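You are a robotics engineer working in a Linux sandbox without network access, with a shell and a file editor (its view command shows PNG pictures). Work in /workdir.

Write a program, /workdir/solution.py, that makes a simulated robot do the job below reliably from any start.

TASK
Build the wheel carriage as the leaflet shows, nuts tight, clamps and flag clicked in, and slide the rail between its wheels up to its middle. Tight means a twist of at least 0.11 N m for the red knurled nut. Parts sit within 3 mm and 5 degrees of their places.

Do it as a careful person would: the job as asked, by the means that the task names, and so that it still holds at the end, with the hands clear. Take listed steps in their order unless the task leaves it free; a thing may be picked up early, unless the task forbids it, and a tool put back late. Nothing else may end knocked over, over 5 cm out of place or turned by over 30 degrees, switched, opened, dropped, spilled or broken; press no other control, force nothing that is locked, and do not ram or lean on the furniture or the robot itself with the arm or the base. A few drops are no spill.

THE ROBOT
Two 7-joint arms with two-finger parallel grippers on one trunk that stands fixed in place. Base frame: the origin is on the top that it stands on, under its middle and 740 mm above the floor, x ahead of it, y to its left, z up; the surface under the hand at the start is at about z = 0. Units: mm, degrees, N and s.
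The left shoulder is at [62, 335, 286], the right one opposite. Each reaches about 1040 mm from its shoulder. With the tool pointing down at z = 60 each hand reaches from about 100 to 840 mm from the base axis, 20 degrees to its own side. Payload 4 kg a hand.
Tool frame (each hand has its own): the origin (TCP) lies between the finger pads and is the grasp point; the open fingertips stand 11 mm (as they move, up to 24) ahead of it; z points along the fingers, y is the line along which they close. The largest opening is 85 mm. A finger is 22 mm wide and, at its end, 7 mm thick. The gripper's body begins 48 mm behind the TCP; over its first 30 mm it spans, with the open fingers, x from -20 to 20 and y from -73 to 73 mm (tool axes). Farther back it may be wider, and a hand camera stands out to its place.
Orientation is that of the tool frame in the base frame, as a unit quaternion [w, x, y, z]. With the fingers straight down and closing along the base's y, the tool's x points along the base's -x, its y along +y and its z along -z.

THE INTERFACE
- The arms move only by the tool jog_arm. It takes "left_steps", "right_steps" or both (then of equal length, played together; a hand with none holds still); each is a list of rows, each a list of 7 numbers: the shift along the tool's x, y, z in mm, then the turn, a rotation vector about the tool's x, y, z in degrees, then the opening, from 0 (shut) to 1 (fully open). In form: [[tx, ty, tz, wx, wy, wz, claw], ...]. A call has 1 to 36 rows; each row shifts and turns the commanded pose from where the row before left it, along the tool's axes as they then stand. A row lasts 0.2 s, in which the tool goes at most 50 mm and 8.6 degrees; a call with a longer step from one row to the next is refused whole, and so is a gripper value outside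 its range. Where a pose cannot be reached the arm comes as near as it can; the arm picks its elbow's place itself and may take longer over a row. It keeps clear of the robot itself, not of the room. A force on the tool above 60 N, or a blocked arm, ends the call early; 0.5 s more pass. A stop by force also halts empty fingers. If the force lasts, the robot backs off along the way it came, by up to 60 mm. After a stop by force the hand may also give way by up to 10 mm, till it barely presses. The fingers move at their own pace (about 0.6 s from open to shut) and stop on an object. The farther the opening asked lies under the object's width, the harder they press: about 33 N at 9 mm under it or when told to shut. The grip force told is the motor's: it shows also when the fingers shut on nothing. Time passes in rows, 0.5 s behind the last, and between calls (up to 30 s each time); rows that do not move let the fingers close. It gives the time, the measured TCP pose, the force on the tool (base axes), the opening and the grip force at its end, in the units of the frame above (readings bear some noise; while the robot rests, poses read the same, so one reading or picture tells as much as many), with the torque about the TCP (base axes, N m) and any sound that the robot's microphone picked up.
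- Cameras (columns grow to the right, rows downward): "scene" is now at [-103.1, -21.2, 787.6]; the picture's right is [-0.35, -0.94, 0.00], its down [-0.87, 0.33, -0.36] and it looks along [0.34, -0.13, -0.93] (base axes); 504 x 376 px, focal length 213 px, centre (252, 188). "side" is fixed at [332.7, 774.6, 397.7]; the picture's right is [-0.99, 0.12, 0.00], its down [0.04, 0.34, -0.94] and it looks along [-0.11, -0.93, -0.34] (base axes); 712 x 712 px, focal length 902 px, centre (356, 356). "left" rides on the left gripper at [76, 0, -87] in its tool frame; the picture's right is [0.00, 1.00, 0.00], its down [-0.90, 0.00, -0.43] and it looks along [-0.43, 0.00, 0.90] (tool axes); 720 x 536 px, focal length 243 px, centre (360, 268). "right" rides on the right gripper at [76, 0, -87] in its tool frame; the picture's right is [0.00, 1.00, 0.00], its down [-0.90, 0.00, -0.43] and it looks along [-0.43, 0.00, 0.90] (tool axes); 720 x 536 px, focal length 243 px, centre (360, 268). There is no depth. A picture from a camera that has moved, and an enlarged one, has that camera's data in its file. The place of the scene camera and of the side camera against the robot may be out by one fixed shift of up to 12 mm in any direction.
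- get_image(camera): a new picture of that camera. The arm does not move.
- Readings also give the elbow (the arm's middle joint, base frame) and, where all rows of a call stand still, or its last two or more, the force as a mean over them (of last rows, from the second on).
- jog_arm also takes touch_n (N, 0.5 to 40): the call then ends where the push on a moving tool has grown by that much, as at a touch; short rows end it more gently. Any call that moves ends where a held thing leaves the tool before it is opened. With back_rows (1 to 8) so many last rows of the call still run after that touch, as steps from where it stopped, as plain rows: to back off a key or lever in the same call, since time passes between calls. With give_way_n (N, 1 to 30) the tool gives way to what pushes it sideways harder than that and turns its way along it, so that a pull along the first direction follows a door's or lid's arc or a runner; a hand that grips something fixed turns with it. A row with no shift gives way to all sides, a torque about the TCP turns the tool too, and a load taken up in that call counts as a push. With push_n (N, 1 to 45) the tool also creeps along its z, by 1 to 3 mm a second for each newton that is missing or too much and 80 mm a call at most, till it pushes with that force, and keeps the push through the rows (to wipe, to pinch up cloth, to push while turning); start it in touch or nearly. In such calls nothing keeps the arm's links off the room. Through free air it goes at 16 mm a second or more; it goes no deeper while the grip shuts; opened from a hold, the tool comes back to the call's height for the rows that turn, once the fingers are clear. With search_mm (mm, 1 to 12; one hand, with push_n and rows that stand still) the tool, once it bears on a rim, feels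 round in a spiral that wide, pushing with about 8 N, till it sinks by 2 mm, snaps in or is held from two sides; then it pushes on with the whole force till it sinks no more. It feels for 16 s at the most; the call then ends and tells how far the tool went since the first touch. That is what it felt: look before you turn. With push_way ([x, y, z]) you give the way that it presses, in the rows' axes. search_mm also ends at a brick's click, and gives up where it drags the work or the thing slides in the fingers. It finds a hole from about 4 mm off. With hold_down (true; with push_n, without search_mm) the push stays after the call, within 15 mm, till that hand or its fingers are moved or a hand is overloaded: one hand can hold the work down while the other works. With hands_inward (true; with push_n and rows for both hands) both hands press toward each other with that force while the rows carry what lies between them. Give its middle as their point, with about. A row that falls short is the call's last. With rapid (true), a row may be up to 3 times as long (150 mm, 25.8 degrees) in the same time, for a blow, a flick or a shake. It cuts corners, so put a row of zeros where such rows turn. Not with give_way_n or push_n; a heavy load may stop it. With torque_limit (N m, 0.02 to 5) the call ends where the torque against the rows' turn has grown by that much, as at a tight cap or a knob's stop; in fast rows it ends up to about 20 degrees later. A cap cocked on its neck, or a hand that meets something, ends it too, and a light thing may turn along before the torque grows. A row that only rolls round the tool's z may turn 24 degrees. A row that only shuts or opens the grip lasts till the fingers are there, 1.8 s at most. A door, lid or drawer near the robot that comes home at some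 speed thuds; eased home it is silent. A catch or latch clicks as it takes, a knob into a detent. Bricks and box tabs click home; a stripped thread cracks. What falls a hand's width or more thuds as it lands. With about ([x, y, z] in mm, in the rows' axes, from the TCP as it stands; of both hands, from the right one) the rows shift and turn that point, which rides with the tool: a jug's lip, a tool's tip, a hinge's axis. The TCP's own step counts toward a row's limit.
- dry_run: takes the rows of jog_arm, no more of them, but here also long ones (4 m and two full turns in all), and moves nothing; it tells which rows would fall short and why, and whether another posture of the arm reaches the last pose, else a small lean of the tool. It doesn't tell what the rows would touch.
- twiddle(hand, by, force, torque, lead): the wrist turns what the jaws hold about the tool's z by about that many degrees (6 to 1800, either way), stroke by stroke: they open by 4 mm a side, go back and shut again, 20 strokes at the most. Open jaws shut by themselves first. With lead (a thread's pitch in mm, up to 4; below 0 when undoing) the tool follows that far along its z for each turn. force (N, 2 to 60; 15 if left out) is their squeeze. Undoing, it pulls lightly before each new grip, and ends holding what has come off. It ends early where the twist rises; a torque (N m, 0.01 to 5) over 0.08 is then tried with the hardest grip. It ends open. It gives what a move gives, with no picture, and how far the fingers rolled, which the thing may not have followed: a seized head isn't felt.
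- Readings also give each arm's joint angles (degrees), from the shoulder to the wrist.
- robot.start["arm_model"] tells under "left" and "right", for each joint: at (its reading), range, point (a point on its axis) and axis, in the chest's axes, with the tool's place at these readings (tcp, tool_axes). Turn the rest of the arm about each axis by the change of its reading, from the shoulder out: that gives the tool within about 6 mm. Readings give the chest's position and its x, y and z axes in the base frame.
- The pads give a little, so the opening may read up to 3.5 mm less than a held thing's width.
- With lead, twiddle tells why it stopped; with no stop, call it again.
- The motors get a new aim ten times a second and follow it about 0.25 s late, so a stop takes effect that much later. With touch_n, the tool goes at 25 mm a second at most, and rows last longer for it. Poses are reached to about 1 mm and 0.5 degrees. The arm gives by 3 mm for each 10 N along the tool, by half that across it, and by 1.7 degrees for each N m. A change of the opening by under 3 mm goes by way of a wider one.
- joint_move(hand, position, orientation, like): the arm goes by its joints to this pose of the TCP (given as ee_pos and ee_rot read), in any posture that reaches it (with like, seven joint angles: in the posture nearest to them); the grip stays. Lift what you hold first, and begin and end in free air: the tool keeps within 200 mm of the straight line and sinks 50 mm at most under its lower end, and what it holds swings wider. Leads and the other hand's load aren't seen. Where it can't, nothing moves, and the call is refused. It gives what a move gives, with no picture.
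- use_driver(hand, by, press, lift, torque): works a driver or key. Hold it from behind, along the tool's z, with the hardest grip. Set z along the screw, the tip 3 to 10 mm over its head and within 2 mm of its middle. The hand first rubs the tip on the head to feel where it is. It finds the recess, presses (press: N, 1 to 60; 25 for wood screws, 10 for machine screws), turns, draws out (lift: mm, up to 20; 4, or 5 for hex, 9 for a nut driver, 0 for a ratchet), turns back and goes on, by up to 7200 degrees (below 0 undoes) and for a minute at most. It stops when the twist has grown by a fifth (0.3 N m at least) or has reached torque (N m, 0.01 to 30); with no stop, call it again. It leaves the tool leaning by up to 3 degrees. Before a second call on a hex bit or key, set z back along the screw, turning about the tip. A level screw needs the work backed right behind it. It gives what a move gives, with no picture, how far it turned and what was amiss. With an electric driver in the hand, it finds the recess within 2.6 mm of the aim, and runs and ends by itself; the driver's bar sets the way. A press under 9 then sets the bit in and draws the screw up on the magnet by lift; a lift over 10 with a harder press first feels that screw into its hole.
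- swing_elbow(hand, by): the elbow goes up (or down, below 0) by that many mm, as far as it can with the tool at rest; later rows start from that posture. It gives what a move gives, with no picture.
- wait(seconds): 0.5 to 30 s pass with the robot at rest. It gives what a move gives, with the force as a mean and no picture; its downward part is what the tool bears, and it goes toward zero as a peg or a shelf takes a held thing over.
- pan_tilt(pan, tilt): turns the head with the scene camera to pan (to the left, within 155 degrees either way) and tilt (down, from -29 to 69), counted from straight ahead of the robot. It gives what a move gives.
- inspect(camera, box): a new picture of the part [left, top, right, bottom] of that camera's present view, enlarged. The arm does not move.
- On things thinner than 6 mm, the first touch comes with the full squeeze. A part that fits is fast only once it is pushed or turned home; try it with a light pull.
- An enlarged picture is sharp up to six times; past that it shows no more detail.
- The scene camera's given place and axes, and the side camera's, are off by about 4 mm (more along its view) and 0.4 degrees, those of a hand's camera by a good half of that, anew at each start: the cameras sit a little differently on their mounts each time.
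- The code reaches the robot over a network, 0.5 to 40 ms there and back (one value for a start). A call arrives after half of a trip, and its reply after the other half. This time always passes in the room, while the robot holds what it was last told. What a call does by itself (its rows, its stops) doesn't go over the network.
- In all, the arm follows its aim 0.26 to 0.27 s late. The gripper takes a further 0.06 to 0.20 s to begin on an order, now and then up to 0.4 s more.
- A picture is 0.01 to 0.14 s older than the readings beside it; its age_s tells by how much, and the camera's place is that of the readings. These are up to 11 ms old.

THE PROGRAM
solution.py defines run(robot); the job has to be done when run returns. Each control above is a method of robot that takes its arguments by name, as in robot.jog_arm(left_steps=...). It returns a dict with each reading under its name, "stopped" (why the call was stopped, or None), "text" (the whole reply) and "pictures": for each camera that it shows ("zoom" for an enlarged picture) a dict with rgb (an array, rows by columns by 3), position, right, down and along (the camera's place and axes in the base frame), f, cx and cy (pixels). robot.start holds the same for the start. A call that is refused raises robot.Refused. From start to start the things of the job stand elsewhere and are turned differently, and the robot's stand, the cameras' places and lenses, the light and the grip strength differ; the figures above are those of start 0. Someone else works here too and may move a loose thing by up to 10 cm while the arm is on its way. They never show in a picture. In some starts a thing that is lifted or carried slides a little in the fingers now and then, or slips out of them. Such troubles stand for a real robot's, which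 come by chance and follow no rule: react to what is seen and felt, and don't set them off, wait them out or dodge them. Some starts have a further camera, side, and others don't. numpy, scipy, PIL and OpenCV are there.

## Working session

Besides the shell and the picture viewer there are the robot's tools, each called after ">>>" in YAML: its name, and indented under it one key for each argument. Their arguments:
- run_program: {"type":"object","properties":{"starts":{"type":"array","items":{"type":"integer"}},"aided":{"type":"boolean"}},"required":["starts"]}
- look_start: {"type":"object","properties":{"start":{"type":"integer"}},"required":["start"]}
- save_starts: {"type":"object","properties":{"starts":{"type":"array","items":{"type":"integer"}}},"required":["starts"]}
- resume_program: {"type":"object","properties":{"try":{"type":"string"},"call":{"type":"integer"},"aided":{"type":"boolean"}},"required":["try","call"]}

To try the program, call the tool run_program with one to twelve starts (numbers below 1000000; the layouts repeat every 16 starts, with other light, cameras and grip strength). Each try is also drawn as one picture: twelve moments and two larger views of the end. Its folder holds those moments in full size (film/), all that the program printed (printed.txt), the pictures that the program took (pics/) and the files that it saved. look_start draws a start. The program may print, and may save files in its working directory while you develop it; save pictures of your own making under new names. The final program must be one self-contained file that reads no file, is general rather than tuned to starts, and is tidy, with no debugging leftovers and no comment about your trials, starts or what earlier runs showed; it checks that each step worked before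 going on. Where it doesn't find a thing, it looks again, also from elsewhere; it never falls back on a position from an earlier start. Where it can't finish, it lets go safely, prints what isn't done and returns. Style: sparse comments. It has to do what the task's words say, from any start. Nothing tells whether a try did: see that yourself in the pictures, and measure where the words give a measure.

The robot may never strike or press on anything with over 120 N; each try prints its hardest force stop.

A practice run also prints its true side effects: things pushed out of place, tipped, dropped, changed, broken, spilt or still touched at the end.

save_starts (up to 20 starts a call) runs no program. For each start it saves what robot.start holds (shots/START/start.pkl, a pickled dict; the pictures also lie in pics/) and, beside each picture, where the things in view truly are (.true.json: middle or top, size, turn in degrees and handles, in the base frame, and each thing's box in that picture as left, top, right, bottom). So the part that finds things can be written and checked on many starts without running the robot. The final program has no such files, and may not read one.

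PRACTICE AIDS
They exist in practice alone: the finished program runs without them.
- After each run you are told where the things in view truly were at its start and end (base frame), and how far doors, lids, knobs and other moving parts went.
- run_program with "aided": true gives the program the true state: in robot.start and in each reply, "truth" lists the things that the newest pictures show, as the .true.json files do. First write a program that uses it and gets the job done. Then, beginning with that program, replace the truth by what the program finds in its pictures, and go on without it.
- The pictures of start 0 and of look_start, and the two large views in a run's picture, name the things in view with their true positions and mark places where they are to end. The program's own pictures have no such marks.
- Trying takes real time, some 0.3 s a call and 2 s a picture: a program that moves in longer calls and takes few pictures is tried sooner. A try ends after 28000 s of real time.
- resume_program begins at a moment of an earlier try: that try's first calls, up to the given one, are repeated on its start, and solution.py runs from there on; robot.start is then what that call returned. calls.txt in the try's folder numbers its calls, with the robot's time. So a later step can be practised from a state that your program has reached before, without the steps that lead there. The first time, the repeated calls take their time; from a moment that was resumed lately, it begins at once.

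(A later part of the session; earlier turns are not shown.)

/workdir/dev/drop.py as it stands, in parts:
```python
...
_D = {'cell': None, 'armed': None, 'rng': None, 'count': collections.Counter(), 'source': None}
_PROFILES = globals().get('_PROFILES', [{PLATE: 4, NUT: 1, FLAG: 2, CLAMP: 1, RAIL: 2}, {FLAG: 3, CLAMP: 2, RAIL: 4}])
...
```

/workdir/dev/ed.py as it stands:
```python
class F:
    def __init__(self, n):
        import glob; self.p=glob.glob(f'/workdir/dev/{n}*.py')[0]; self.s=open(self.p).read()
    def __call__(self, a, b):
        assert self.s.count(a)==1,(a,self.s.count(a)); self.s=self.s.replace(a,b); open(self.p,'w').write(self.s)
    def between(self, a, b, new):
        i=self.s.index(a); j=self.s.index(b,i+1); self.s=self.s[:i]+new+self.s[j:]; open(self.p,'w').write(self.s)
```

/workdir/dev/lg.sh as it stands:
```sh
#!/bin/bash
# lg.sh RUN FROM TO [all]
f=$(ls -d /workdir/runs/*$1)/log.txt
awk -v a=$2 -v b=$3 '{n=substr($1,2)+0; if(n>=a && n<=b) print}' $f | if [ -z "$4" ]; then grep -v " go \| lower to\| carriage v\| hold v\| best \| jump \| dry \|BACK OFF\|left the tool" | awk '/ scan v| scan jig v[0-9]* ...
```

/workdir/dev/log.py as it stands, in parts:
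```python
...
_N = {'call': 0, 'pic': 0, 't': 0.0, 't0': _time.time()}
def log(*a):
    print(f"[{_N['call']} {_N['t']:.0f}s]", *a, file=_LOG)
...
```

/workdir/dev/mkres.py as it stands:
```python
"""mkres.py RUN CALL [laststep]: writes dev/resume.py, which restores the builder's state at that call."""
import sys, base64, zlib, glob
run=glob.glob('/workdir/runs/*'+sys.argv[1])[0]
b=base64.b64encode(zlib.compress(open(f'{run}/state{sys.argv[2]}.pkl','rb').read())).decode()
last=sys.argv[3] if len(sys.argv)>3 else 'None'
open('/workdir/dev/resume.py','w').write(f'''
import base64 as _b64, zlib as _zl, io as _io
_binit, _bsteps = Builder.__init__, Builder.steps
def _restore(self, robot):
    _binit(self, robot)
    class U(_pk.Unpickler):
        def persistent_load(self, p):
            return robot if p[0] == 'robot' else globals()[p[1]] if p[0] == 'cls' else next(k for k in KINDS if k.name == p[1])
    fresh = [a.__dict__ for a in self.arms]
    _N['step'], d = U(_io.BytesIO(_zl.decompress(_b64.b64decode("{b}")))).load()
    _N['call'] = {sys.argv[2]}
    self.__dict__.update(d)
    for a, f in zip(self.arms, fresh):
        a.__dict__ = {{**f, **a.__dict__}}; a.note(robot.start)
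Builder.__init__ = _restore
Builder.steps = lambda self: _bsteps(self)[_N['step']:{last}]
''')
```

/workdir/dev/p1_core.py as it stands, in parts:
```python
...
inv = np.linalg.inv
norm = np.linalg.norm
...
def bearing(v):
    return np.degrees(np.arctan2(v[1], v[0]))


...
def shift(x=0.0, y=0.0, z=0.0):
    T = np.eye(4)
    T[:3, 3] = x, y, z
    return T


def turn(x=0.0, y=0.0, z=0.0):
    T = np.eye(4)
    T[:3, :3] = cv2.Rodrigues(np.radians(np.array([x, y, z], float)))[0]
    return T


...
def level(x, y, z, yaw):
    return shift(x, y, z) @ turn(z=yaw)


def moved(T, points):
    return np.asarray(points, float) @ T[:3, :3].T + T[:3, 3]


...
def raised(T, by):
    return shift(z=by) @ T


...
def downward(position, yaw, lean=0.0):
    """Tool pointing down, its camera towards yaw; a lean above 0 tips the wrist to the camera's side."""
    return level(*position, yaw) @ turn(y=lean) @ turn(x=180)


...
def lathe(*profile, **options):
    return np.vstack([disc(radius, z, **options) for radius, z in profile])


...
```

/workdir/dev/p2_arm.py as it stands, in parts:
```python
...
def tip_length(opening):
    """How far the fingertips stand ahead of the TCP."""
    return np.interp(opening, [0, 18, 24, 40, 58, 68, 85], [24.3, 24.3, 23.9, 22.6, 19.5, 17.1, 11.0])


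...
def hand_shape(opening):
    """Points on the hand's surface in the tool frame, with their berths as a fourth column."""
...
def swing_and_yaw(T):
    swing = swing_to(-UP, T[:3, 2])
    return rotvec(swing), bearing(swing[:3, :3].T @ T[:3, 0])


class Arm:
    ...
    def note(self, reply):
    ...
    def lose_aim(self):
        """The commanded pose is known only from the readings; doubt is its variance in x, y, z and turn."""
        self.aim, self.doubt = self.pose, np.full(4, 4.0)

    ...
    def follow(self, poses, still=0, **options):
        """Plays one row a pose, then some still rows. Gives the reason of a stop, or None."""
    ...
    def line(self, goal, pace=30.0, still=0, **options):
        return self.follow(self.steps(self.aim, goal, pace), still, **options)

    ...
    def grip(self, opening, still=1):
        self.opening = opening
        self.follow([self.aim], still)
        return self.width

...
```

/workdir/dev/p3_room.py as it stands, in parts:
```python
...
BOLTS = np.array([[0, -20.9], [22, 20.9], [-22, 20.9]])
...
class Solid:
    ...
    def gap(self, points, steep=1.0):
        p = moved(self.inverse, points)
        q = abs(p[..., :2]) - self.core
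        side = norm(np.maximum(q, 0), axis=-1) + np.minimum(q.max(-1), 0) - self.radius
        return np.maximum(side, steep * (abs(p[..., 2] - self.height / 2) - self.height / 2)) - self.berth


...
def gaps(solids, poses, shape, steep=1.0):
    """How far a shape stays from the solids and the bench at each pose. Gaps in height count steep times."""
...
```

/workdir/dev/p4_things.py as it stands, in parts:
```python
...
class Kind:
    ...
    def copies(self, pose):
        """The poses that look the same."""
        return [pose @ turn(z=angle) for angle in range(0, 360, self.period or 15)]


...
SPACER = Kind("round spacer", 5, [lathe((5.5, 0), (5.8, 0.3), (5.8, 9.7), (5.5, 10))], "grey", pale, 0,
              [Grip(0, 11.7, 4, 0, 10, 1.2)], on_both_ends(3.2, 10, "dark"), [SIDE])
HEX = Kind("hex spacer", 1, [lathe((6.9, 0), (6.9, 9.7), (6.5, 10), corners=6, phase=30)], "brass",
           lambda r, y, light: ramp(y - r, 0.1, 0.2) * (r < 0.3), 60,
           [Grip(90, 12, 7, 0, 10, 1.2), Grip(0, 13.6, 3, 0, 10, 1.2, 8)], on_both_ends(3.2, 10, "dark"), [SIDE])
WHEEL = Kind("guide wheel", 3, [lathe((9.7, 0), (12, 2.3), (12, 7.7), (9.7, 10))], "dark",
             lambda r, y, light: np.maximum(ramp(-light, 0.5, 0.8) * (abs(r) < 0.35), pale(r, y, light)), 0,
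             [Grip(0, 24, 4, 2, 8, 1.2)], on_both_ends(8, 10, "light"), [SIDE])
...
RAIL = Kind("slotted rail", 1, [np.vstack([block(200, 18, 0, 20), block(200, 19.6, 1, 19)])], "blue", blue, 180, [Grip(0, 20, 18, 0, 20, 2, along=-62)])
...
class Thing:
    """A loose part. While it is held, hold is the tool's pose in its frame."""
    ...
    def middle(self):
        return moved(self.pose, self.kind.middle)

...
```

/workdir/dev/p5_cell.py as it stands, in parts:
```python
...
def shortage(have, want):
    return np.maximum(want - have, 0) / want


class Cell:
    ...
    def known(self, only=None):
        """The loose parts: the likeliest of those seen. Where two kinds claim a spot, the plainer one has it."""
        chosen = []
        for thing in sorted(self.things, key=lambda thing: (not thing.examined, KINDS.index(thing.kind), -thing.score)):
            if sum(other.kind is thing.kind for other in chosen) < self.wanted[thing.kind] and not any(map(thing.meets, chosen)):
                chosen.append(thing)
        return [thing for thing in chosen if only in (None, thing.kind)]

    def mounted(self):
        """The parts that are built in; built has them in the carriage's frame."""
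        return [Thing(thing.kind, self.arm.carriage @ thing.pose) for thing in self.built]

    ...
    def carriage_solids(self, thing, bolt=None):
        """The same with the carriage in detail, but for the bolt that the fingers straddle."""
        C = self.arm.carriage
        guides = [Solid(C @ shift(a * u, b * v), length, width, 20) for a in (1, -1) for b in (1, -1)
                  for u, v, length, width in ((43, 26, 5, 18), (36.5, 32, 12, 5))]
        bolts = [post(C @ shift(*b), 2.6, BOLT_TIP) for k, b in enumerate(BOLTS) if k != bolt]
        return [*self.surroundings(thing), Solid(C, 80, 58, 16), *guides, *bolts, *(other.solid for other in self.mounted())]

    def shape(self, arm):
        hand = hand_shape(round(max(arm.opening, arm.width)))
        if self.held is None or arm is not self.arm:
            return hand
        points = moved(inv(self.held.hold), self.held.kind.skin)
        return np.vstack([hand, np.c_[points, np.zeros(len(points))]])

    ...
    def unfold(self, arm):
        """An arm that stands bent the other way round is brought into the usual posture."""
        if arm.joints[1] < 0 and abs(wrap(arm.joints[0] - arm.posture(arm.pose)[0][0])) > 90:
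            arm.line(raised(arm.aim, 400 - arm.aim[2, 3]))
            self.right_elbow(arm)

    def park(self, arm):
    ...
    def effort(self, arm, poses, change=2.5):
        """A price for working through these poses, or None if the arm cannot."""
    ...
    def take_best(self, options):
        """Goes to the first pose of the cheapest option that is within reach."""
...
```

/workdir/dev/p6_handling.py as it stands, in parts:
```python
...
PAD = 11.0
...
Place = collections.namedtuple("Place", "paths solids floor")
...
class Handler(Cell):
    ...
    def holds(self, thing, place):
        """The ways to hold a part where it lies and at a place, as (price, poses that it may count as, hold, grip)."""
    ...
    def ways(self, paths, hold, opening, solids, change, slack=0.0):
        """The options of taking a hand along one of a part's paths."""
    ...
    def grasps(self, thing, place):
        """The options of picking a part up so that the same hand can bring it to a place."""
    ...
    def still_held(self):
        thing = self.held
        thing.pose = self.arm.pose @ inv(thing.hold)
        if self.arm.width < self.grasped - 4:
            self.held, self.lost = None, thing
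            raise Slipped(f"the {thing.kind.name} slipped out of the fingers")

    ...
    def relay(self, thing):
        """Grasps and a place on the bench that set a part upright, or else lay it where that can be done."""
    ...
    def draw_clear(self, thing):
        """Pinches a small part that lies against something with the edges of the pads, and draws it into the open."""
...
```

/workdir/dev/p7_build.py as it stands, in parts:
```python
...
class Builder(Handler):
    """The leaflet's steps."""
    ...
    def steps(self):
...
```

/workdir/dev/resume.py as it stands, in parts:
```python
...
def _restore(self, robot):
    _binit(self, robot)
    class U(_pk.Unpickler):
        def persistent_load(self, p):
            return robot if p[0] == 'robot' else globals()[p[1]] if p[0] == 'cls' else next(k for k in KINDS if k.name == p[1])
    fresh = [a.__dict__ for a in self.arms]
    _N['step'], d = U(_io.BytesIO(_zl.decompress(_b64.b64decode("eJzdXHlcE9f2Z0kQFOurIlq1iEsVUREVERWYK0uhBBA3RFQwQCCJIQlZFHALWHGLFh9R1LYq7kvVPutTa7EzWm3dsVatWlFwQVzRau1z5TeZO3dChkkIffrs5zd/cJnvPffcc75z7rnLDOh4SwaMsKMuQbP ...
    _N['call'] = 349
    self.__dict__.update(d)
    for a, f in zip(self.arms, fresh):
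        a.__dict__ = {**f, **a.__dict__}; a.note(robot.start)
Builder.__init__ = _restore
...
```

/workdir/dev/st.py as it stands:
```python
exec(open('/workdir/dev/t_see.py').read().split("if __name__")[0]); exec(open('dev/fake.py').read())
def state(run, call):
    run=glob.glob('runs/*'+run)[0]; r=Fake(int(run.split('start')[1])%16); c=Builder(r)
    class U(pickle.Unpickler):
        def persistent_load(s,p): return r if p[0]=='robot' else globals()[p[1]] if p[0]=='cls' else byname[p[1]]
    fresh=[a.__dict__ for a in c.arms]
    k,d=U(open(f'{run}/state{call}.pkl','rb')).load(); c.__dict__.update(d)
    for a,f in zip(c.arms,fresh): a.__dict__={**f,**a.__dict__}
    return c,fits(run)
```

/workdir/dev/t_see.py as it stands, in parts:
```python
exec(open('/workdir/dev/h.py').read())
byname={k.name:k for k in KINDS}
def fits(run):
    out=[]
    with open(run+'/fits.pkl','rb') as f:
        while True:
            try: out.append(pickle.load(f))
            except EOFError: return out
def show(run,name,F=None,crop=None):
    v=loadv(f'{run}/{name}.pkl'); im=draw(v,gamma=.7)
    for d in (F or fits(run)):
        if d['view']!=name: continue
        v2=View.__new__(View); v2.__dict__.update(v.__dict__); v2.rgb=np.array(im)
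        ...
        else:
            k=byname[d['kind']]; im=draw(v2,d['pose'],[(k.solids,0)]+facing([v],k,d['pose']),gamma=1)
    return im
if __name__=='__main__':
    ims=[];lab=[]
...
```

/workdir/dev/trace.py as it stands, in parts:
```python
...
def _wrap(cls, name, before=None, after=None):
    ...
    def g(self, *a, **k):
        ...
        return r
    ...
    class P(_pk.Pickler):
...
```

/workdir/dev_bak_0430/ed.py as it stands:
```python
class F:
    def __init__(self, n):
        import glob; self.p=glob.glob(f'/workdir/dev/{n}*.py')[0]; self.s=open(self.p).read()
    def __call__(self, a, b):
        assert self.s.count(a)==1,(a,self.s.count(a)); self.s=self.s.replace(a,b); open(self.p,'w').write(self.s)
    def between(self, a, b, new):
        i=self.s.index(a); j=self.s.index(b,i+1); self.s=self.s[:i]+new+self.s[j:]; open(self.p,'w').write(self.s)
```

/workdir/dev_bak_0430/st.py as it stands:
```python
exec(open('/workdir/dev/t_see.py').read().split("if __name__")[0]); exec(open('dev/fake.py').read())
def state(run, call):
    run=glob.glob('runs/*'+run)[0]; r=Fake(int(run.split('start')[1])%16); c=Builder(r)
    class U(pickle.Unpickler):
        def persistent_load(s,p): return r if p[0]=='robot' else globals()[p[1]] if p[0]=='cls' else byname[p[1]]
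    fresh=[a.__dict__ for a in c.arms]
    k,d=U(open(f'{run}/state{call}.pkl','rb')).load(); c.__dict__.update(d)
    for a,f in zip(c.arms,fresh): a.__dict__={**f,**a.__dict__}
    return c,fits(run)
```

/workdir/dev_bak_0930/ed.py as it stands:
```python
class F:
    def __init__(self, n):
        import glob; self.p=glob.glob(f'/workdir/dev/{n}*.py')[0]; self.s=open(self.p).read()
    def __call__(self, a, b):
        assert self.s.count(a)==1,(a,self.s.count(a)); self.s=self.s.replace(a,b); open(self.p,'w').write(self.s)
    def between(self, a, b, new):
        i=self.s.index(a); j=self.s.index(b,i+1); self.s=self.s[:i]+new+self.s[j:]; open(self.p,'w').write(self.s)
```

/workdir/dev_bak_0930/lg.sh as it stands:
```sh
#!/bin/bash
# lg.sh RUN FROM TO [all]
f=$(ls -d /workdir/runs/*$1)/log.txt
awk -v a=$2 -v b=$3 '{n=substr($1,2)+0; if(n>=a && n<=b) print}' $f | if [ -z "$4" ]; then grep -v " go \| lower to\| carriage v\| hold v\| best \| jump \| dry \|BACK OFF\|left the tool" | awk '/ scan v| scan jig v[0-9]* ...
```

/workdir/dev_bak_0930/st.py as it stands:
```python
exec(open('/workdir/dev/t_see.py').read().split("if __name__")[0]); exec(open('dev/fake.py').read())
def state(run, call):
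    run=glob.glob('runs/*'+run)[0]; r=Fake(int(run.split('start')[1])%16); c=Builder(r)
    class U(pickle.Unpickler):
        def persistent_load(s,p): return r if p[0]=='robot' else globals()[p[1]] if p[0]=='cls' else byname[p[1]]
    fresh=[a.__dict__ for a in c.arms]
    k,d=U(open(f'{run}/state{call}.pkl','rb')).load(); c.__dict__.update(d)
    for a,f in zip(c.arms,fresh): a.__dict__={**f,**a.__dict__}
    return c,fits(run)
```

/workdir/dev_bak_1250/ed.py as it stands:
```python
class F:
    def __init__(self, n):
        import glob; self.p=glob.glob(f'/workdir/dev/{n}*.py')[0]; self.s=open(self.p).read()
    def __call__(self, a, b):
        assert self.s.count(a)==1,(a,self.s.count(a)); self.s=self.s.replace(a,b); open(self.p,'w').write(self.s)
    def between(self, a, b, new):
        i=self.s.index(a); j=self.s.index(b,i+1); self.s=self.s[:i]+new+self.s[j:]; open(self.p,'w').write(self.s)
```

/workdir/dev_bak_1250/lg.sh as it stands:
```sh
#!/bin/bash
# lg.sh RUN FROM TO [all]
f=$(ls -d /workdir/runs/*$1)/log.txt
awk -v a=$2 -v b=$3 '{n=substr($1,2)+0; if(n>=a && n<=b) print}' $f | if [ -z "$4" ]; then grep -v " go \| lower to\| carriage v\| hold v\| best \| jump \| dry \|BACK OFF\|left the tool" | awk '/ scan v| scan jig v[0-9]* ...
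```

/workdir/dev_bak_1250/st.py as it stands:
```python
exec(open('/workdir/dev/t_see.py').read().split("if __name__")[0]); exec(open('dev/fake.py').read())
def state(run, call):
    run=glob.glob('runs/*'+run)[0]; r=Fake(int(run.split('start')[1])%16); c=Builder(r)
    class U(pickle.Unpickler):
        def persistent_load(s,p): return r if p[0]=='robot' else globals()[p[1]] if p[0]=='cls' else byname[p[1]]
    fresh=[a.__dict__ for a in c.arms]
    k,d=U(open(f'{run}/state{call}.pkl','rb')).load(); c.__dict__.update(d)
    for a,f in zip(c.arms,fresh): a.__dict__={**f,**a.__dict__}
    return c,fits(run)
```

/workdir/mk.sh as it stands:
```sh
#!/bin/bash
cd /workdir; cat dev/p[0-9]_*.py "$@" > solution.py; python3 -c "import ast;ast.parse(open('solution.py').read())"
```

```bash
cd /workdir; python3 dev/mkres.py 039_start124 224 10 && ./mk.sh dev/log.py dev/trace.py dev/resume.py
```

```text
(no output)
```

>>> resume_program:
  try: "039_start124"
  call: 224

```text
start 124: the program ran to its end; ended at 405 s after 79 calls; force stops 0; side effects: none; picture: runs/040_start124/film.png
truly, at the start (base frame, mm): round spacer middle [444.0, -392.0, 5.0], turned 106.0 degrees; guide wheel middle [162.0, -175.0, 5.0], turned -6.0 degrees; round spacer middle [321.0, -147.0, 5.0], turned 161.0 degrees; round spacer middle [357.0, -167.0, 5.0], turned -99.0 degrees; guide wheel middle [129.0, -68.0, 5.0], turned -138.0 degrees; round spacer middle [336.0, -14.0, 5.0], turned -169.0 degrees; guide wheel middle [208.0, -87.0, 5.0], turned -71.0 degrees; round spacer middle [165.0, -104.0, 5.0], turned 23.0 degrees; hex spacer middle [90.0, -1.0, 5.0], turned -150.0 degrees; top plate middle [472.0, -252.0, 18.0], turned -36.0 degrees; slotted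 rail middle [284.0, -40.0, 10.0], turned -39.0 degrees; red knurled nut middle [256.0, -380.0, 6.0], turned -43.0 degrees; red knurled nut middle [333.0, -291.0, 6.0], turned -51.0 degrees; red knurled nut middle [285.0, -361.0, 6.0], turned -45.0 degrees; belt clamp middle [515.0, -303.0, 16.0], turned -36.0 degrees; belt clamp middle [581.0, -345.0, 10.0], turned 37.0 degrees
truly, at the end (base frame, mm): round spacer middle [272.0, -179.0, 41.0], turned 106.0 degrees; guide wheel middle [258.0, -224.0, 31.0], turned -7.0 degrees; round spacer middle [303.0, -209.0, 21.0], turned 161.0 degrees; round spacer middle [272.0, -178.0, 21.0], turned -23.0 degrees; guide wheel middle [272.0, -179.0, 31.0], turned -154.0 degrees; round spacer middle [303.0, -210.0, 41.0], turned -171.0 degrees; guide wheel middle [303.0, -210.0, 31.0], turned -71.0 degrees; round spacer middle [258.0, -223.0, 41.0], turned 23.0 degrees; hex spacer middle [258.0, -223.0, 21.0], turned -165.0 degrees; top plate middle [472.0, -252.0, 18.0], turned -36.0 degrees; slotted rail middle [284.0, -40.0, 10.0], turned -39.0 degrees; red knurled nut middle [256.0, -380.0, 6.0], turned -43.0 degrees; red knurled nut middle [333.0, -291.0, 6.0], turned -51.0 degrees; red knurled nut middle [285.0, -361.0, 6.0], turned -45.0 degrees; belt clamp middle [515.0, -303.0, 16.0], turned -36.0 degrees; belt clamp middle [581.0, -345.0, 10.0], turned 37.0 degrees
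303 calls 405 s; real 561 []
```

```bash
cd /workdir && sed -i 's/a.note(robot.start)$/a.note(robot.start); a.lose_aim()/' dev/resume.py && grep -c "lose_aim" dev/resume.py && ./mk.sh dev/log.py dev/trace.py dev/resume.py && sed -n 230,245p runs/039_start124/calls.txt | cut -c1-120
```

```text
1
230 303.6 s dry_run
231 306.7 s jog_arm
232 306.8 s inspect
233 308.3 s jog_arm
234 309.8 s jog_arm
235 309.9 s dry_run
236 312.4 s jog_arm
237 313.5 s jog_arm
238 314.9 s jog_arm
239 315.0 s dry_run
240 316.7 s jog_arm
241 316.8 s inspect
242 317.0 s dry_run
243 319.7 s jog_arm
244 319.8 s inspect
245 320.0 s inspect
```

>>> resume_program:
  try: "039_start124"
  call: 245

```text
start 124: the program ran to its end; ended at 502 s after 132 calls; force stops 0; side effects: none; picture: runs/041_start124/film.png
truly, at the start (base frame, mm): round spacer middle [444.0, -392.0, 5.0], turned 106.0 degrees; guide wheel middle [162.0, -175.0, 5.0], turned -6.0 degrees; round spacer middle [321.0, -147.0, 5.0], turned 161.0 degrees; round spacer middle [357.0, -167.0, 5.0], turned -99.0 degrees; guide wheel middle [129.0, -68.0, 5.0], turned -138.0 degrees; round spacer middle [336.0, -14.0, 5.0], turned -169.0 degrees; guide wheel middle [208.0, -87.0, 5.0], turned -71.0 degrees; round spacer middle [165.0, -104.0, 5.0], turned 23.0 degrees; hex spacer middle [90.0, -1.0, 5.0], turned -150.0 degrees; top plate middle [472.0, -252.0, 18.0], turned -36.0 degrees; slotted rail middle [284.0, -40.0, 10.0], turned -39.0 degrees; red knurled nut middle [256.0, -380.0, 6.0], turned -43.0 degrees; red knurled nut middle [333.0, -291.0, 6.0], turned -51.0 degrees; red knurled nut middle [285.0, -361.0, 6.0], turned -45.0 degrees; belt clamp middle [515.0, -303.0, 16.0],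 turned -36.0 degrees; belt clamp middle [581.0, -345.0, 10.0], turned 37.0 degrees
truly, at the end (base frame, mm): round spacer middle [273.0, -178.0, 45.0], turned 106.0 degrees; guide wheel middle [258.0, -218.0, 35.0], turned -20.0 degrees; round spacer middle [305.0, -213.0, 25.0], turned 149.0 degrees; round spacer middle [281.0, -176.0, 25.0], turned -21.0 degrees; guide wheel middle [281.0, -176.0, 35.0], turned -130.0 degrees; round spacer middle [305.0, -213.0, 45.0], turned 174.0 degrees; guide wheel middle [305.0, -213.0, 35.0], turned -83.0 degrees; round spacer middle [259.0, -218.0, 45.0], turned 1.0 degrees; hex spacer middle [258.0, -218.0, 25.0], turned -176.0 degrees; top plate middle [472.0, -252.0, 18.0], turned -36.0 degrees; slotted rail middle [284.0, -40.0, 10.0], turned -39.0 degrees; red knurled nut middle [256.0, -380.0, 6.0], turned -43.0 degrees; red knurled nut middle [333.0, -291.0, 6.0], turned -51.0 degrees; red knurled nut middle [285.0, -361.0, 6.0], turned -45.0 degrees; belt clamp middle [515.0, -303.0, 16.0], turned -36.0 degrees; belt clamp middle [581.0, -345.0, 10.0], turned 37.0 degrees
356 calls 502 s; real 314 ['the round spacer sticks on its bolt']
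```

```bash
cd /workdir && W=190 dev/lg.sh 041_start124 224 400 all | grep -v " scan v" | tail -95
```

```text
[224 0s] ===== thread round spacer 1 real 20
[226 323s] go left [335.6 -13.4  95. ] yaw -90 swing 0 True off [-0.5 -0.1  0.4] J [ 28  38 -35 104  30  47  12]
[227 323s] examine v001 False spacer [335.6 -13.4   5. ] tilt 0 yaw 0 sc 0.92
[229 328s] jump left True [ 23.  31. -42.  97.  23.  61.  18.] [50. 25. -2. 98.  1. 58. 38.]
[231 329s] go left [335.6  26.6 230. ] yaw -90 swing 0 True off [-0.7 -0.6  0.4] J [ 46  18  -2 100   1  62  42]
[235 333s] go left [ 272.1 -148.7  170. ] yaw -90 swing 0 True off [-0.9 -1.4  0.3] J [64 36 -3 82  2 62 23]
[238 335s] go left [ 264.9 -174.2  118. ] yaw -90 swing 0 True off [ 0.1 -0.2 -0.4] J [66 42 -3 81  2 57 20]
[241 339s] go left [ 284.9 -194.2  118. ] yaw 180 swing 0 True off [ 0.3  0.  -0.2] J [ 53  48 -26  74  22  62  98]
[242 339s] examine v006 True spacer [ 265.2 -194.6   21. ] tilt 0 yaw 0 sc 2.82
[246 359s] go left [ 244.  -231.3  145. ] yaw 60 swing 23 True off [-0.4  0.2 -0.1] J [  90   63   36   42  -14   96 -127]
[246 359s] best left price 11.2 [ 261.2 -201.5   43.9] yaw 60 swing 23 open 25.7 of 1
[250 369s] picked v007 round spacer w 12.2 12.2 hold [-2.3 -0.  23.9] r [ -0.  -22.4   0. ]
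[252 373s] jump left True [  85.   58.   36.   23.  -12.  117. -126.] [  80.   58.    1.   22.   15.  117. -134.]
[255 376s] go left [ 298.2 -215.3  115.9] yaw 45 swing 22 True off [-0.3  0.4 -0.2] J [  76   57    0   55   19   81 -126]
[255 376s] best left price 0.0 [ 298.2 -215.3   63.9] yaw 45 swing 22 open None of 22
[257 377s] hold v008 moved [-0.3  0.8 -8.1] 1.8deg w 12.2 shares [0.36, 0.45, 0.39, 0.56] pres 0.31
[257 377s] carriage v008 [0. 0.] 0.0deg [0.21]
[258 378s] lower to 67.0 f6: +0.2 side [ 0.1 -0.5] F [-0.1  0.   0.2] 
[259 379s] lower to 67.0 f6: +0.3 side [ 0.1 -0.6] F [-0.6 -0.1 -1.4] 
[261 382s] lower to 58.0 f6: +1.0 side [ 0.7 -0. ] F [-0.3 -1.1  2. ] 
[262 383s] lower to 33.0 f7: +25.1 side [0.8 0.3] F [ 0.4 -0.4  0.8] STOP
[264 385s] lower to 33.0 f7: +24.7 side [-0.7  0.2] F [ 0.1  0.1 -1.1] STOP
[266 387s] lower to 33.0 f7: +24.7 side [0.7 0.3] F [-0.3  0.3  1.8] STOP
[268 389s] lower to 33.0 f7: +24.6 side [-0.4 -0.5] F [0.3 0.  1.1] STOP
[270 392s] lower to 36.0 f7: +21.7 side [-0.1 -0. ] F [ 0.2 -0.6  0.7] STOP
[271 393s] caught v008 False []
[271 393s] TROUBLE the round spacer sticks on its bolt
[271 393s] BACK OFF
[275 398s] go left [ 389.8 -190.1   60.7] yaw 45 swing 24 True off [-0.   1.7 -0.3] J [  70   62    4   54   20   74 -120]
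[275 398s] best left price 0.0 [ 389.8 -190.1   35.7] yaw 45 swing 24 open None of 26
[276 398s] hold v009 moved [0.1 0.6 0. ] 0.0deg w 12.2 shares [0.53] pres 0.58
[277 401s] lower to -3.0 f3: +-0.3 side [0.4 0.5] F [-0.3  0.4  0.4] 
[281 406s] go left [ 396.2 -183.2   95. ] yaw 60 swing 0 True off [0.3 0.1 0.3] J [  54   52   -6   64    5   64 -120]
[282 406s] examine v010 True spacer [ 395.1 -183.7    5. ] tilt 0 yaw 0 sc 2.40
[285 408s] go left [ 395.1 -183.7   72.5] yaw 60 swing 0 True off [-0.3 -0.1 -0.6] J [  54   54   -6   66    5   61 -120]
[285 408s] best left price 0.5 [ 395.1 -183.7   25.5] yaw 60 swing 0 open 25.7 of 44
[289 414s] picked v011 round spacer w 12.3 12.3 hold [ 0.5  0.  20.3] r [ 0.  -0.1 -0. ]
[292 416s] go left [ 302.9 -210.8  113.3] yaw 60 swing 0 True off [ 0.2 -0.6 -0.6] J [  63   49   -6   69    5   63 -129]
[292 416s] best left price 0.0 [ 302.9 -210.8   61.3] yaw 60 swing 0 open None of 22
[294 417s] hold v012 moved [-0.2 -0.   0. ] 0.0deg w 12.3 shares [0.53] pres 0.19
[294 417s] carriage v012 [0. 0.] 0.0deg [0.15]
[295 419s] lower to 67.0 f6: +0.9 side [0.5 0.1] F [0.1 0.1 0.2] 
[296 420s] lower to 67.0 f6: +0.9 side [0.5 0.1] F [ 0.8 -0.2  3.3] 
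[298 422s] lower to 58.0 f6: +9.9 side [0.3 0.1] F [0.5 0.3 1.1] STOP
[299 424s] caught v012 False []
[301 425s] hold v013 moved [-0.  0. -0.] 0.0deg w 12.3 shares [0.59] pres 0.19
[301 425s] carriage v013 [0. 0.] 0.0deg [0.26]
[302 427s] lower to 67.0 f6: +-0.3 side [-0.9 -0.4] F [ 0.4 -0.7 -0.1] 
[303 428s] lower to 67.0 f6: +-0.3 side [-0.8 -0.4] F [ 0.2 -0.1 -0.1] 
[305 431s] lower to 58.0 f6: +-0.8 side [-0.1 -0.1] F [-0.2  0.8  0.5] 
[306 433s] lower to 33.0 f7: +6.9 side [ 0.3 -0.5] F [-0.7 -1.5  1.1] STOP
[308 435s] lower to 33.0 f7: +6.9 side [ 0.3 -0.1] F [-0.5  0.9  0.6] STOP
[310 437s] lower to 33.0 f7: +6.9 side [ 1.5 -0.8] F [-0.9  0.6  1.2] STOP
[312 439s] lower to 33.0 f7: +6.9 side [ 0.4 -1.2] F [0.6 0.1 1.5] STOP
[314 442s] lower to 36.0 f7: +3.9 side [ 0.7 -1.7] F [-0.9  0.5  0.9] STOP
[316 444s] ===== thread round spacer 2 real 221
[318 447s] go left [ 426.8 -358.1   86.6] yaw 60 swing 25 True off [-0.2 -2.5  0.8] J [  61   60   -2   54    3   41 -124]
[319 447s] examine v014 True spacer [ 443.3 -393.     5. ] tilt 0 yaw 0 sc 2.27
[321 455s] go left [268.6 232.9 400. ] yaw -25 swing 0 True off [ 1.1 -0.5 -2. ] J [ 14 -11  -7 100  -2  92   4]
[324 459s] go right [ 443.3 -393.    72.5] yaw 0 swing 0 True off [ 0.5  1.3 -1.2] J [-28  35 -26 115  26  36 -15]
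[324 459s] best right price 3.2 [ 443.3 -393.    25.5] yaw 0 swing 0 open 25.7 of 427
[328 465s] picked v015 round spacer w 12.0 12.0 hold [ 0.4 -0.  20.7] r [ 0. -0.  0.]
[331 468s] go right [ 271.4 -178.2  113.7] yaw 0 swing 0 True off [-1.  -1.7  0.1] J [  8  17 -33 135  18  32 -54]
[331 468s] best right price 0.0 [ 271.4 -178.2   61.7] yaw 0 swing 0 open None of 22
[333 470s] hold v016 moved [-0.1  0.   0. ] 0.0deg w 12.0 shares [0.59] pres 0.24
[333 470s] carriage v016 [ 0. -0.] 0.0deg [0.29]
[334 472s] lower to 67.0 f6: +-0.0 side [-0.2  0.4] F [ 0.7 -0.1 -0.4] 
[335 472s] lower to 67.0 f6: +0.1 side [-0.   0.5] F [ 0.2 -1.   0.6] 
[337 475s] lower to 58.0 f6: +-0.2 side [-0.1 -0.4] F [ 0.4  0.1 -0.4] 
[338 477s] lower to 33.0 f7: +6.8 side [-0.2 -0.6] F [-0.7  0.5  1.1] STOP
[340 479s] lower to 33.0 f7: +6.6 side [-0.6 -1.1] F [ 0.  -0.3  2.6] STOP
[342 481s] lower to 33.0 f7: +6.5 side [ 0.6 -1.1] F [-0.5  0.2  1.6] STOP
[344 483s] lower to 33.0 f7: +6.4 side [-0.2 -1.4] F [-0.4  0.5  1.6] STOP
[346 485s] lower to 36.0 f7: +3.5 side [ 0.4 -0.2] F [-0.2 -0.5  0.6] STOP
[348 487s] ===== g real 301
[348 487s] BACK OFF
[350 490s] ===== park real 304
[352 494s] jump right True [ -2.   5. -39. 127.   5.  49. -41.] [ 31.   3.  -5. 128.   0.  49. -36.]
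[354 497s] go right [ 100.  -556.4  400. ] yaw -80 swing 0 True off [-0.5  0.9  1.7] J [  4 -28  47 100  20  99 -37]
[356 502s] jump right True [  4. -28.  47. 100.  20.  99. -37.] [-76. -12.   3.  99.   0.  92.  -1.]
```

```bash
cd /workdir && python3 dev/t_see.py 3 0.7 041_start124:5 6 7 8 12 16 && cat > /tmp/e.py <<'E'
exec(open('/workdir/dev/ed.py').read())
f=F('p6')
f('''        arm.follow(arm.steps(arm.aim, near, 4) + arm.steps(near, above, 18))
        self.still_held()
''','''        aside = self.way_out(arm.steps(grasp, near, 4))
        poses = arm.steps(arm.aim, aside @ arm.aim, 2) if aside[:3, 3].any() else []
        arm.follow(poses + arm.steps(aside @ arm.aim, aside @ near, 4) + arm.steps(aside @ near, aside @ above, 18))
        self.still_held()

    def way_out(self, rise):
        """The shift that lets a part just gripped among the built ones rise through these poses without catching them."""
        def room(T):
            return min(gaps(solids, [T @ pose for pose in rise], self.shape(self.arm), 3).min(), 2.5) - 0.1 * norm(T[:3, 3])

        solids, place = [thing.solid for thing in self.mounted()], moved(inv(self.arm.carriage), self.held.middle)
        if self.held.kind.large or norm(BOLTS - place[:2], axis=1).min() < 5:
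            return shift()
        return max([shift(), *(shift(*p) for p in lathe((2, 0.5), (4, 0.5), (7, 0.5), corners=12))], key=room)
''')
E
python3 /tmp/e.py; cat >> dev/trace.py <<'E'
_wrap(Handler, 'way_out', after=lambda c, r, s, t: r[:3, 3].any() and log('WAY OUT', r[:3, 3]))
E
cat > dev/drop2.py <<'E'

# dev: every ring is dropped once somewhere on its way; a step that fails is skipped
_PROFILES[:] = [{SPACER: 1, HEX: 1, WHEEL: 1}]
def _choose(c):
    t, rng = c.held, _D['rng']
    if _D['count'][_N['step']] >= _D['n'].get(t.kind, 0) or t.tilt > 30: return None
    far = norm((c.source - c.arm.carriage)[:2, 3])
    return ('near', rng.uniform(24, far - 5))
_steps0, _att0 = Builder.steps, Builder.attempt
Builder.steps = lambda self: _steps0(self)[:10]
_FAILS = []
def _att(self, step, *a):
    r = _att0(self, step, *a)
    if r and a and isinstance(a[0], Kind) and len(_FAILS) < 2:
        _FAILS.append(str(r)); log('FAILED STEP', r); print('FAILED', _N['call'], r); self.wanted[a[0]] -= 1
        if self.missed: self.fixtures.append(self.missed.solid)
        _att0(self, self.back_off); _N['step'] -= 1
        return None
    return r
Builder.attempt = _att
E
./mk.sh dev/log.py dev/trace.py dev/drop.py dev/drop2.py; python3 - <<'E'
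exec(open('/workdir/dev/st.py').read())
c,F=state('039_start124',224)
for a in c.arms: a.note(c.robot.start); a.lose_aim()
for a in c.arms: c.robot.T[a.side]=a.pose
print([ (t.kind.name,t.middle) for t in c.known(RAIL)])
for a in c.arms:
    a.parked=False; c.unfold(a); c.park(a)
t=Thing(SPACER, level(297,-29.5,0,65)@SPACER.rests[1][0])
print(t.middle, len(c.relay(t)[0]))
import time; t0=time.time()
tb=c.take_best
def tb2(o):
    o=sorted(o,key=lambda x:x.price); print(len(o),[(x.arm.side,round(x.price,1),round(bearing(x.part[:2,0])),round(bearing(x.poses[0][:2,0]))) for x in o[:8]]); return tb(o)
c.take_best=tb2
print(c.draw_clear(t), t.middle, time.time()-t0)
t=Thing(SPACER, shift(265.2,-194.6,16)); c.held=t; g=downward([261.2,-201.5,43.9],60,-23); print(g[:3,2]); t.hold=inv(t.pose)@g; c.arm.opening=0; c.arm.width=12
print(c.way_out(c.arm.steps(g,raised(g,18),4))[:3,3])
t=Thing(SPACER, shift(365.2,-194.6,0)); c.held=t; g=downward([365.2,-194.6,25.5],60); t.hold=inv(t.pose)@g
t0=time.time(); print(c.way_out(c.arm.steps(g,raised(g,12),4))[:3,3], time.time()-t0)
E
```

```text
[('slotted rail', array([284.02, -40.21,  10.  ]))]
[297.  -29.5   5.8] 0
0 []
False [297.  -29.5   5.8] 0.29765963554382324
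[ 0.2   0.34 -0.92]
[-3.46 -2.    0.5 ]
[0. 0. 0.] 0.08077526092529297
```

View /workdir/v/a.png

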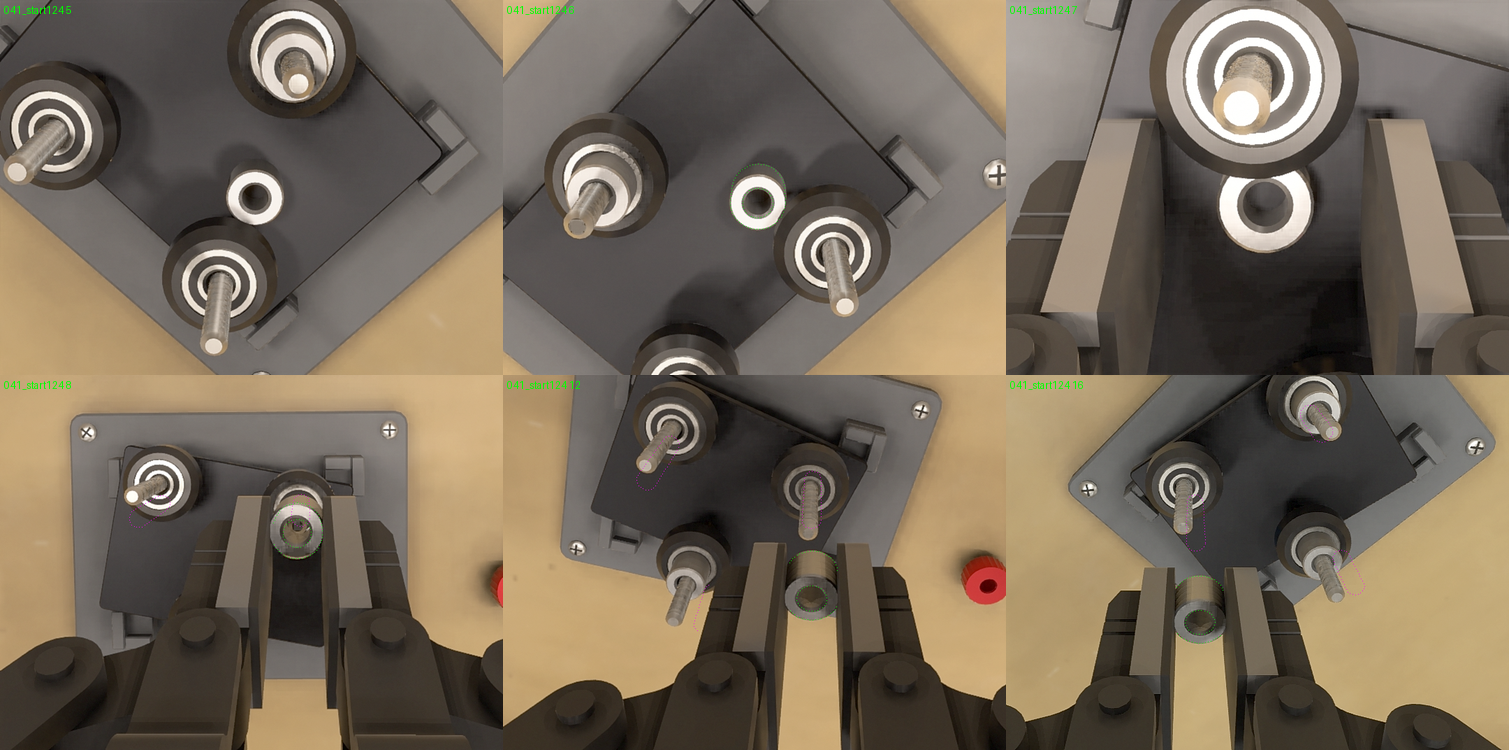

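```bash
cd /workdir && cat > /tmp/e.py <<'E'
exec(open('/workdir/dev/ed.py').read())
f=F('p6')
f.between("        for yaw, side in itertools.product(np.arange(0, 360, 7.5)", "        if (best := self.take_best(options)) is None:", '''        for yaw, side, far in itertools.product(np.arange(0, 360, 7.5), (0, 180), (32, 22, 14)):
            path = [foot @ turn(z=yaw) @ shift(out, 0, up) for out, up in ((far, 45), (far, 0), (far / 2, 0), (4, 0))]
            for way in self.ways([path], downward([PAD - 3, 0, 1.5 + tip_length(0)], side), opening, solids, 2.5):
                if (gap := gaps(solids, way.poses, shape, 20).min()) > 0:
                    options.append(way._replace(price=way.price + 8 * shortage(gap, 20) - far / 10, opening=opening))
''')
f.between("        out = best.part[:3, 0]\n", "            arm.line(raised(outside, 0.5)", '''        inside = shift(*-4 * best.part[:3, 0]) @ near
        if not arm.line(outside, 4, 1, touch_n=5):
            arm.line(inside, 2, 2, touch_n=3)
            if arm.grip(0) > 3:
                thing.pose = outside @ inv(inside) @ thing.pose
''')
f('''            paths = [path for path in paths if not cramped or gaps(solids, path[:-1], body).min() > -1.5]
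''','''            paths = [path for path in paths if not cramped or gaps(solids, path[:-1], body).min() > -1.5
                     and gaps(solids, [path[-1] @ hold], hand_shape(round(grip.width)), 5)[0] > 0]
''')
E
python3 /tmp/e.py; cat > dev/t_dc.py <<'E'
exec(open('/workdir/dev/st.py').read())
c,F=state('039_start124',224)
for a in c.arms: a.note(c.robot.start); a.lose_aim()
for a in c.arms:
    a.parked=False; c.unfold(a); c.park(a)
t=Thing(SPACER, level(297,-29.5,0,65)@SPACER.rests[1][0])
print(t.middle, len(c.relay(t)[0]), c.furniture[0].gap(t.middle))
import time; t0=time.time()
tb=c.take_best
def tb2(o):
    o=sorted(o,key=lambda x:x.price); print(len(o),[(x.arm.side,round(x.price,1),round(bearing(x.part[:2,0])),round(bearing(x.poses[0][:2,0])),round(norm((x.poses[1]-x.poses[-1])[:3,3]))) for x in o[:8]]); return tb(o)
c.take_best=tb2
print(c.draw_clear(t), t.middle, time.time()-t0)
t=Thing(SPACER, shift(265.2,-194.6,16))
seat=shift(*BOLTS[1],36)
pl=Place([[raised(T,52),T] for T in SPACER.copies(c.arm.carriage@seat)], c.carriage_solids(t,1), None)
o=sorted(c.grasps(t,pl),key=lambda x:x.price); print([(x.arm.side,round(x.price,1),x.poses[-1][:3,3],swing_and_yaw(x.poses[-1]),x.opening) for x in o[:4]])
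o=sorted(c.relay(t)[0],key=lambda x:x.price); print([(x.arm.side,round(x.price,1),x.poses[-1][:3,3],swing_and_yaw(x.poses[-1]),x.opening) for x in o[:4]])
print(c.draw_clear(t), t.middle)
E
python3 dev/t_dc.py
```

```text
[297.  -29.5   5.8] 0 80.99592338724727
7 [('left', np.float64(8.3), 38, 38, 10), ('left', np.float64(8.5), 38, -143, 10), ('left', np.float64(9.6), 30, 30, 10), ('left', np.float64(9.8), 30, -150, 10), ('right', np.float64(10.7), 38, 38, 10), ('right', np.float64(12.0), 30, 30, 10), ('right', np.float64(13.5), 30, -150, 10)]
True [297.  -29.5   5.8] 0.8680629730224609
[]
[]
0 []
False [ 265.2 -194.6   21. ]
```

```bash
cd /workdir && cat > /tmp/t.py <<'E'
exec(open('/workdir/dev/st.py').read())
c,F=state('039_start124',224)
for a in c.arms: a.note(c.robot.start); a.lose_aim()
t=Thing(SPACER, shift(265.2,-194.6,16))
print(moved(inv(c.arm.carriage), t.middle), bearing(c.arm.carriage[:2,0]))
S=c.carriage_solids(t)
res=[]
for yaw in range(0,180,5):
  for off in range(-9,10):
    for h in (1.2,4,7):
      T=downward([265.2,-194.6,16+h+24.3],yaw)@shift(off)
      g=[gaps(S,[T,raised(T,10),raised(T,20),raised(T,40)],hand_shape(w),5).min() for w in (12,16,20)]
      res.append((min(g[:2]),yaw,off,h,g))
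for r in sorted(res,reverse=True)[:8]: print(r[1:4],np.array(r[4]))
seat=shift(*BOLTS[1],36)
pl=Place([[raised(T,52),T] for T in SPACER.copies(c.arm.carriage@seat)], c.carriage_solids(t,1), None)
for p,poses,hold,grip in c.holds(t,pl)[:14]: print(round(p,1),hold[:3,3],swing_and_yaw(hold),grip.along)
E
python3 /tmp/t.py
```

```text
[-15.89   4.98  21.  ] -45.34125226497796
(75, -7, 7) [0.73 1.35 2.22]
(75, -7, 4) [0.73 1.35 2.22]
(75, -7, 1.2) [0.73 1.35 2.22]
(70, -6, 7) [0.39 1.25 2.3 ]
(70, -6, 4) [0.39 1.25 2.3 ]
(70, -6, 1.2) [0.39 1.25 2.3 ]
(65, -6, 7) [0.29 0.46 0.93]
(65, -6, 4) [0.29 0.46 0.93]
0.5 [ 0.   0.  25.5] (array([0., 0., 0.]), np.float64(0.0)) 0.0
2.7 [-4.41  0.   27.18] (array([ -0.  , -11.25,   0.  ]), np.float64(-6.910855457619638e-16)) 0.0
2.7 [ 4.41  0.   27.18] (array([-0.  , 11.25,  0.  ]), np.float64(6.910855457619638e-16)) 0.0
3.5 [-6.   0.  25.5] (array([0., 0., 0.]), np.float64(0.0)) -6.0
3.5 [ 6.   0.  25.5] (array([0., 0., 0.]), np.float64(0.0)) 6.0
4.4 [-1.89  0.   27.86] (array([ -0. , -22.5,   0. ]), np.float64(-1.3957102577864318e-15)) 0.0
4.4 [ 1.89  0.   27.86] (array([-0. , 22.5,  0. ]), np.float64(1.3957102577864318e-15)) 0.0
5.7 [-10.41   0.    27.18] (array([ -0.  , -11.25,   0.  ]), np.float64(-6.910855457619638e-16)) -6.0
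5.7 [-1.59  0.   27.18] (array([-0.  , 11.25,  0.  ]), np.float64(6.910855457619638e-16)) -6.0
5.7 [ 1.59  0.   27.18] (array([ -0.  , -11.25,   0.  ]), np.float64(-6.910855457619638e-16)) 6.0
5.7 [10.41  0.   27.18] (array([-0.  , 11.25,  0.  ]), np.float64(6.910855457619638e-16)) 6.0
6.2 [-5.42  0.   27.52] (array([ -0.  , -33.75,   0.  ]), np.float64(-2.128495495547356e-15)) 0.0
6.2 [ 5.42  0.   27.52] (array([-0.  , 33.75,  0.  ]), np.float64(2.128495495547356e-15)) 0.0
7.4 [-7.89  0.   27.86] (array([ -0. , -22.5,   0. ]), np.float64(-1.3957102577864318e-15)) -6.0
```

```bash
cd /workdir && cat > /tmp/e.py <<'E'
exec(open('/workdir/dev/ed.py').read())
f=F('p6')
f("hand_shape(round(grip.width)), 5)[0] > 0]","hand_shape(round(grip.width)), 5)[0] > -0.4]")
f('''grip._replace(price=grip.price + 3, along=grip.along + aside)
                              for grip in kind.grips for aside in (-6, 6) if not kind.large]''','''grip._replace(price=grip.price + 0.6 * abs(aside), along=grip.along + aside)
                              for grip in kind.grips for aside in (-7, -5, 5, 7) if not kind.large]''')
f=F('t_dc')
f("t=Thing(SPACER, level(297","c.things=[x for x in c.things if norm(x.middle[:2]-[336,-14])>10]\nt=Thing(SPACER, level(297")
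E
python3 /tmp/e.py; cat >> /tmp/t.py <<'E'
print('old', gaps(S,[downward([261.2,-201.5,43.9],60,-23)],hand_shape(12),5))
E
python3 /tmp/t.py | tail -1; time python3 dev/t_dc.py
```

```text
old [-4.11]
[297.  -29.5   5.8] 0 80.99592338724727
57 [('left', np.float64(2.4), 53, 53, 28), ('left', np.float64(2.4), 53, -128, 28), ('left', np.float64(2.9), 45, 45, 28), ('left', np.float64(3.0), 45, -135, 28), ('left', np.float64(3.4), 53, 53, 18), ('left', np.float64(3.4), 53, -128, 18), ('left', np.float64(3.9), 45, 45, 18), ('left', np.float64(4.0), 45, -135, 18)]
True [297.  -29.5   5.8] 0.8856432437896729
[]
[]
0 []
False [ 265.2 -194.6   21. ]
real	0m29.716s
user	0m28.045s
sys	0m0.105s
```

```bash
cd /workdir && cat >> /tmp/t.py <<'E'
body = np.c_[SPACER.skin, np.zeros(len(SPACER.skin))]
for p,poses,hold,grip in c.holds(t,pl):
    if abs(grip.along)==7 and norm(swing_and_yaw(hold)[0])<1:
        for T in poses:
            g=gaps(S,[T@hold],hand_shape(12),5)[0]
            if g>-1.5:
                path=[shift(*-back * (T @ hold)[:3, 2]) @ raised(T, 18) for back in (90,60,40,20,0)] + [T]
                print(round(p,1),grip.along,round(bearing(T[:2,0])),round(g,2),gaps(S,path[:-1],body),gaps(S,[P@hold for P in path],hand_shape(16),5),[c.effort(a,[P@hold for P in path]) for a in c.arms])
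E
python3 /tmp/t.py | tail -8
```

```text
6.2 [-5.42  0.   27.52] (array([ -0.  , -33.75,   0.  ]), np.float64(-2.128495495547356e-15)) 0.0
old [-4.11]
4.7 -7.0 60 -1.3 [40.   30.   10.    8.38 -1.52] [40.   40.   40.    8.57 -1.33 -1.33] [np.float64(4.3272646229047425), np.float64(0.3)]
4.7 -7.0 75 0.73 [40.   30.   10.    8.26 -1.64] [40.   40.   40.   11.25  1.35  1.35] [np.float64(4.24630506203355), np.float64(0.5879198183089624)]
4.7 -7.0 90 -0.94 [40.   30.   10.    8.18 -1.72] [40.   40.   40.    8.92 -0.98 -0.98] [np.float64(4.137659218544361), np.float64(1.7374949158260302)]
4.7 7.0 -120 -1.3 [40.   30.   10.    8.38 -1.52] [40.   40.   40.    8.57 -1.33 -1.33] [np.float64(4.327264622904738), np.float64(0.15)]
4.7 7.0 -105 0.73 [40.   30.   10.    8.26 -1.64] [40.   40.   40.   11.25  1.35  1.35] [np.float64(4.246305062033539), np.float64(0.1875)]
4.7 7.0 -90 -0.94 [40.   30.   10.    8.18 -1.72] [40.   40.   40.    8.92 -0.98 -0.98] [np.float64(4.137659218544354), np.float64(0.225)]
```

```bash
cd /workdir && cat > /tmp/e.py <<'E'
exec(open('/workdir/dev/ed.py').read())
f=F('p6')
f('''            paths = [path for path in paths if not cramped or gaps(solids, path[:-1], body).min() > -1.5
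                     and gaps(solids, [path[-1] @ hold], hand_shape(round(grip.width)), 5)[0] > -0.4]
''','''            paths = [path for path in paths if not cramped or all(gaps(solids, path[:-1], body) > [-1.5, -1.5, -1.5, -1.5, -4])
                     and gaps(solids, [path[-1] @ hold], hand_shape(round(grip.width)), 5)[0] > -0.4]
''')
E
python3 /tmp/e.py; time python3 dev/t_dc.py | tail -4 | cut -c1-600; ./mk.sh dev/log.py dev/trace.py dev/drop.py dev/drop2.py
```

```text
[('left', np.float64(7.8), array([ 263.39, -201.36,   41.5 ]), (array([0., 0., 0.]), np.float64(75.0)), 19.7), ('left', np.float64(7.8), array([ 263.39, -201.36,   41.5 ]), (array([0., 0., 0.]), np.float64(-105.0)), 19.7), ('left', np.float64(8.0), array([ 263.39, -201.36,   41.5 ]), (array([0., 0., 0.]), np.float64(75.0)), 25.7), ('left', np.float64(8.0), array([ 263.39, -201.36,   41.5 ]), (array([0., 0., 0.]), np.float64(-105.0)), 25.7)]
[('left', np.float64(7.8), array([ 263.39, -201.36,   41.5 ]), (array([0., 0., 0.]), np.float64(75.0)), 19.7), ('left', np.float64(7.8), array([ 263.39, -201.36,   41.5 ]), (array([0., 0., 0.]), np.float64(-105.0)), 19.7), ('left', np.float64(8.0), array([ 263.39, -201.36,   41.5 ]), (array([0., 0., 0.]), np.float64(75.0)), 25.7), ('left', np.float64(8.0), array([ 263.39, -201.36,   41.5 ]), (array([0., 0., 0.]), np.float64(-105.0)), 25.7)]
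0 []
False [ 265.2 -194.6   21. ]
real	0m20.310s
user	0m20.019s
sys	0m0.068s
```

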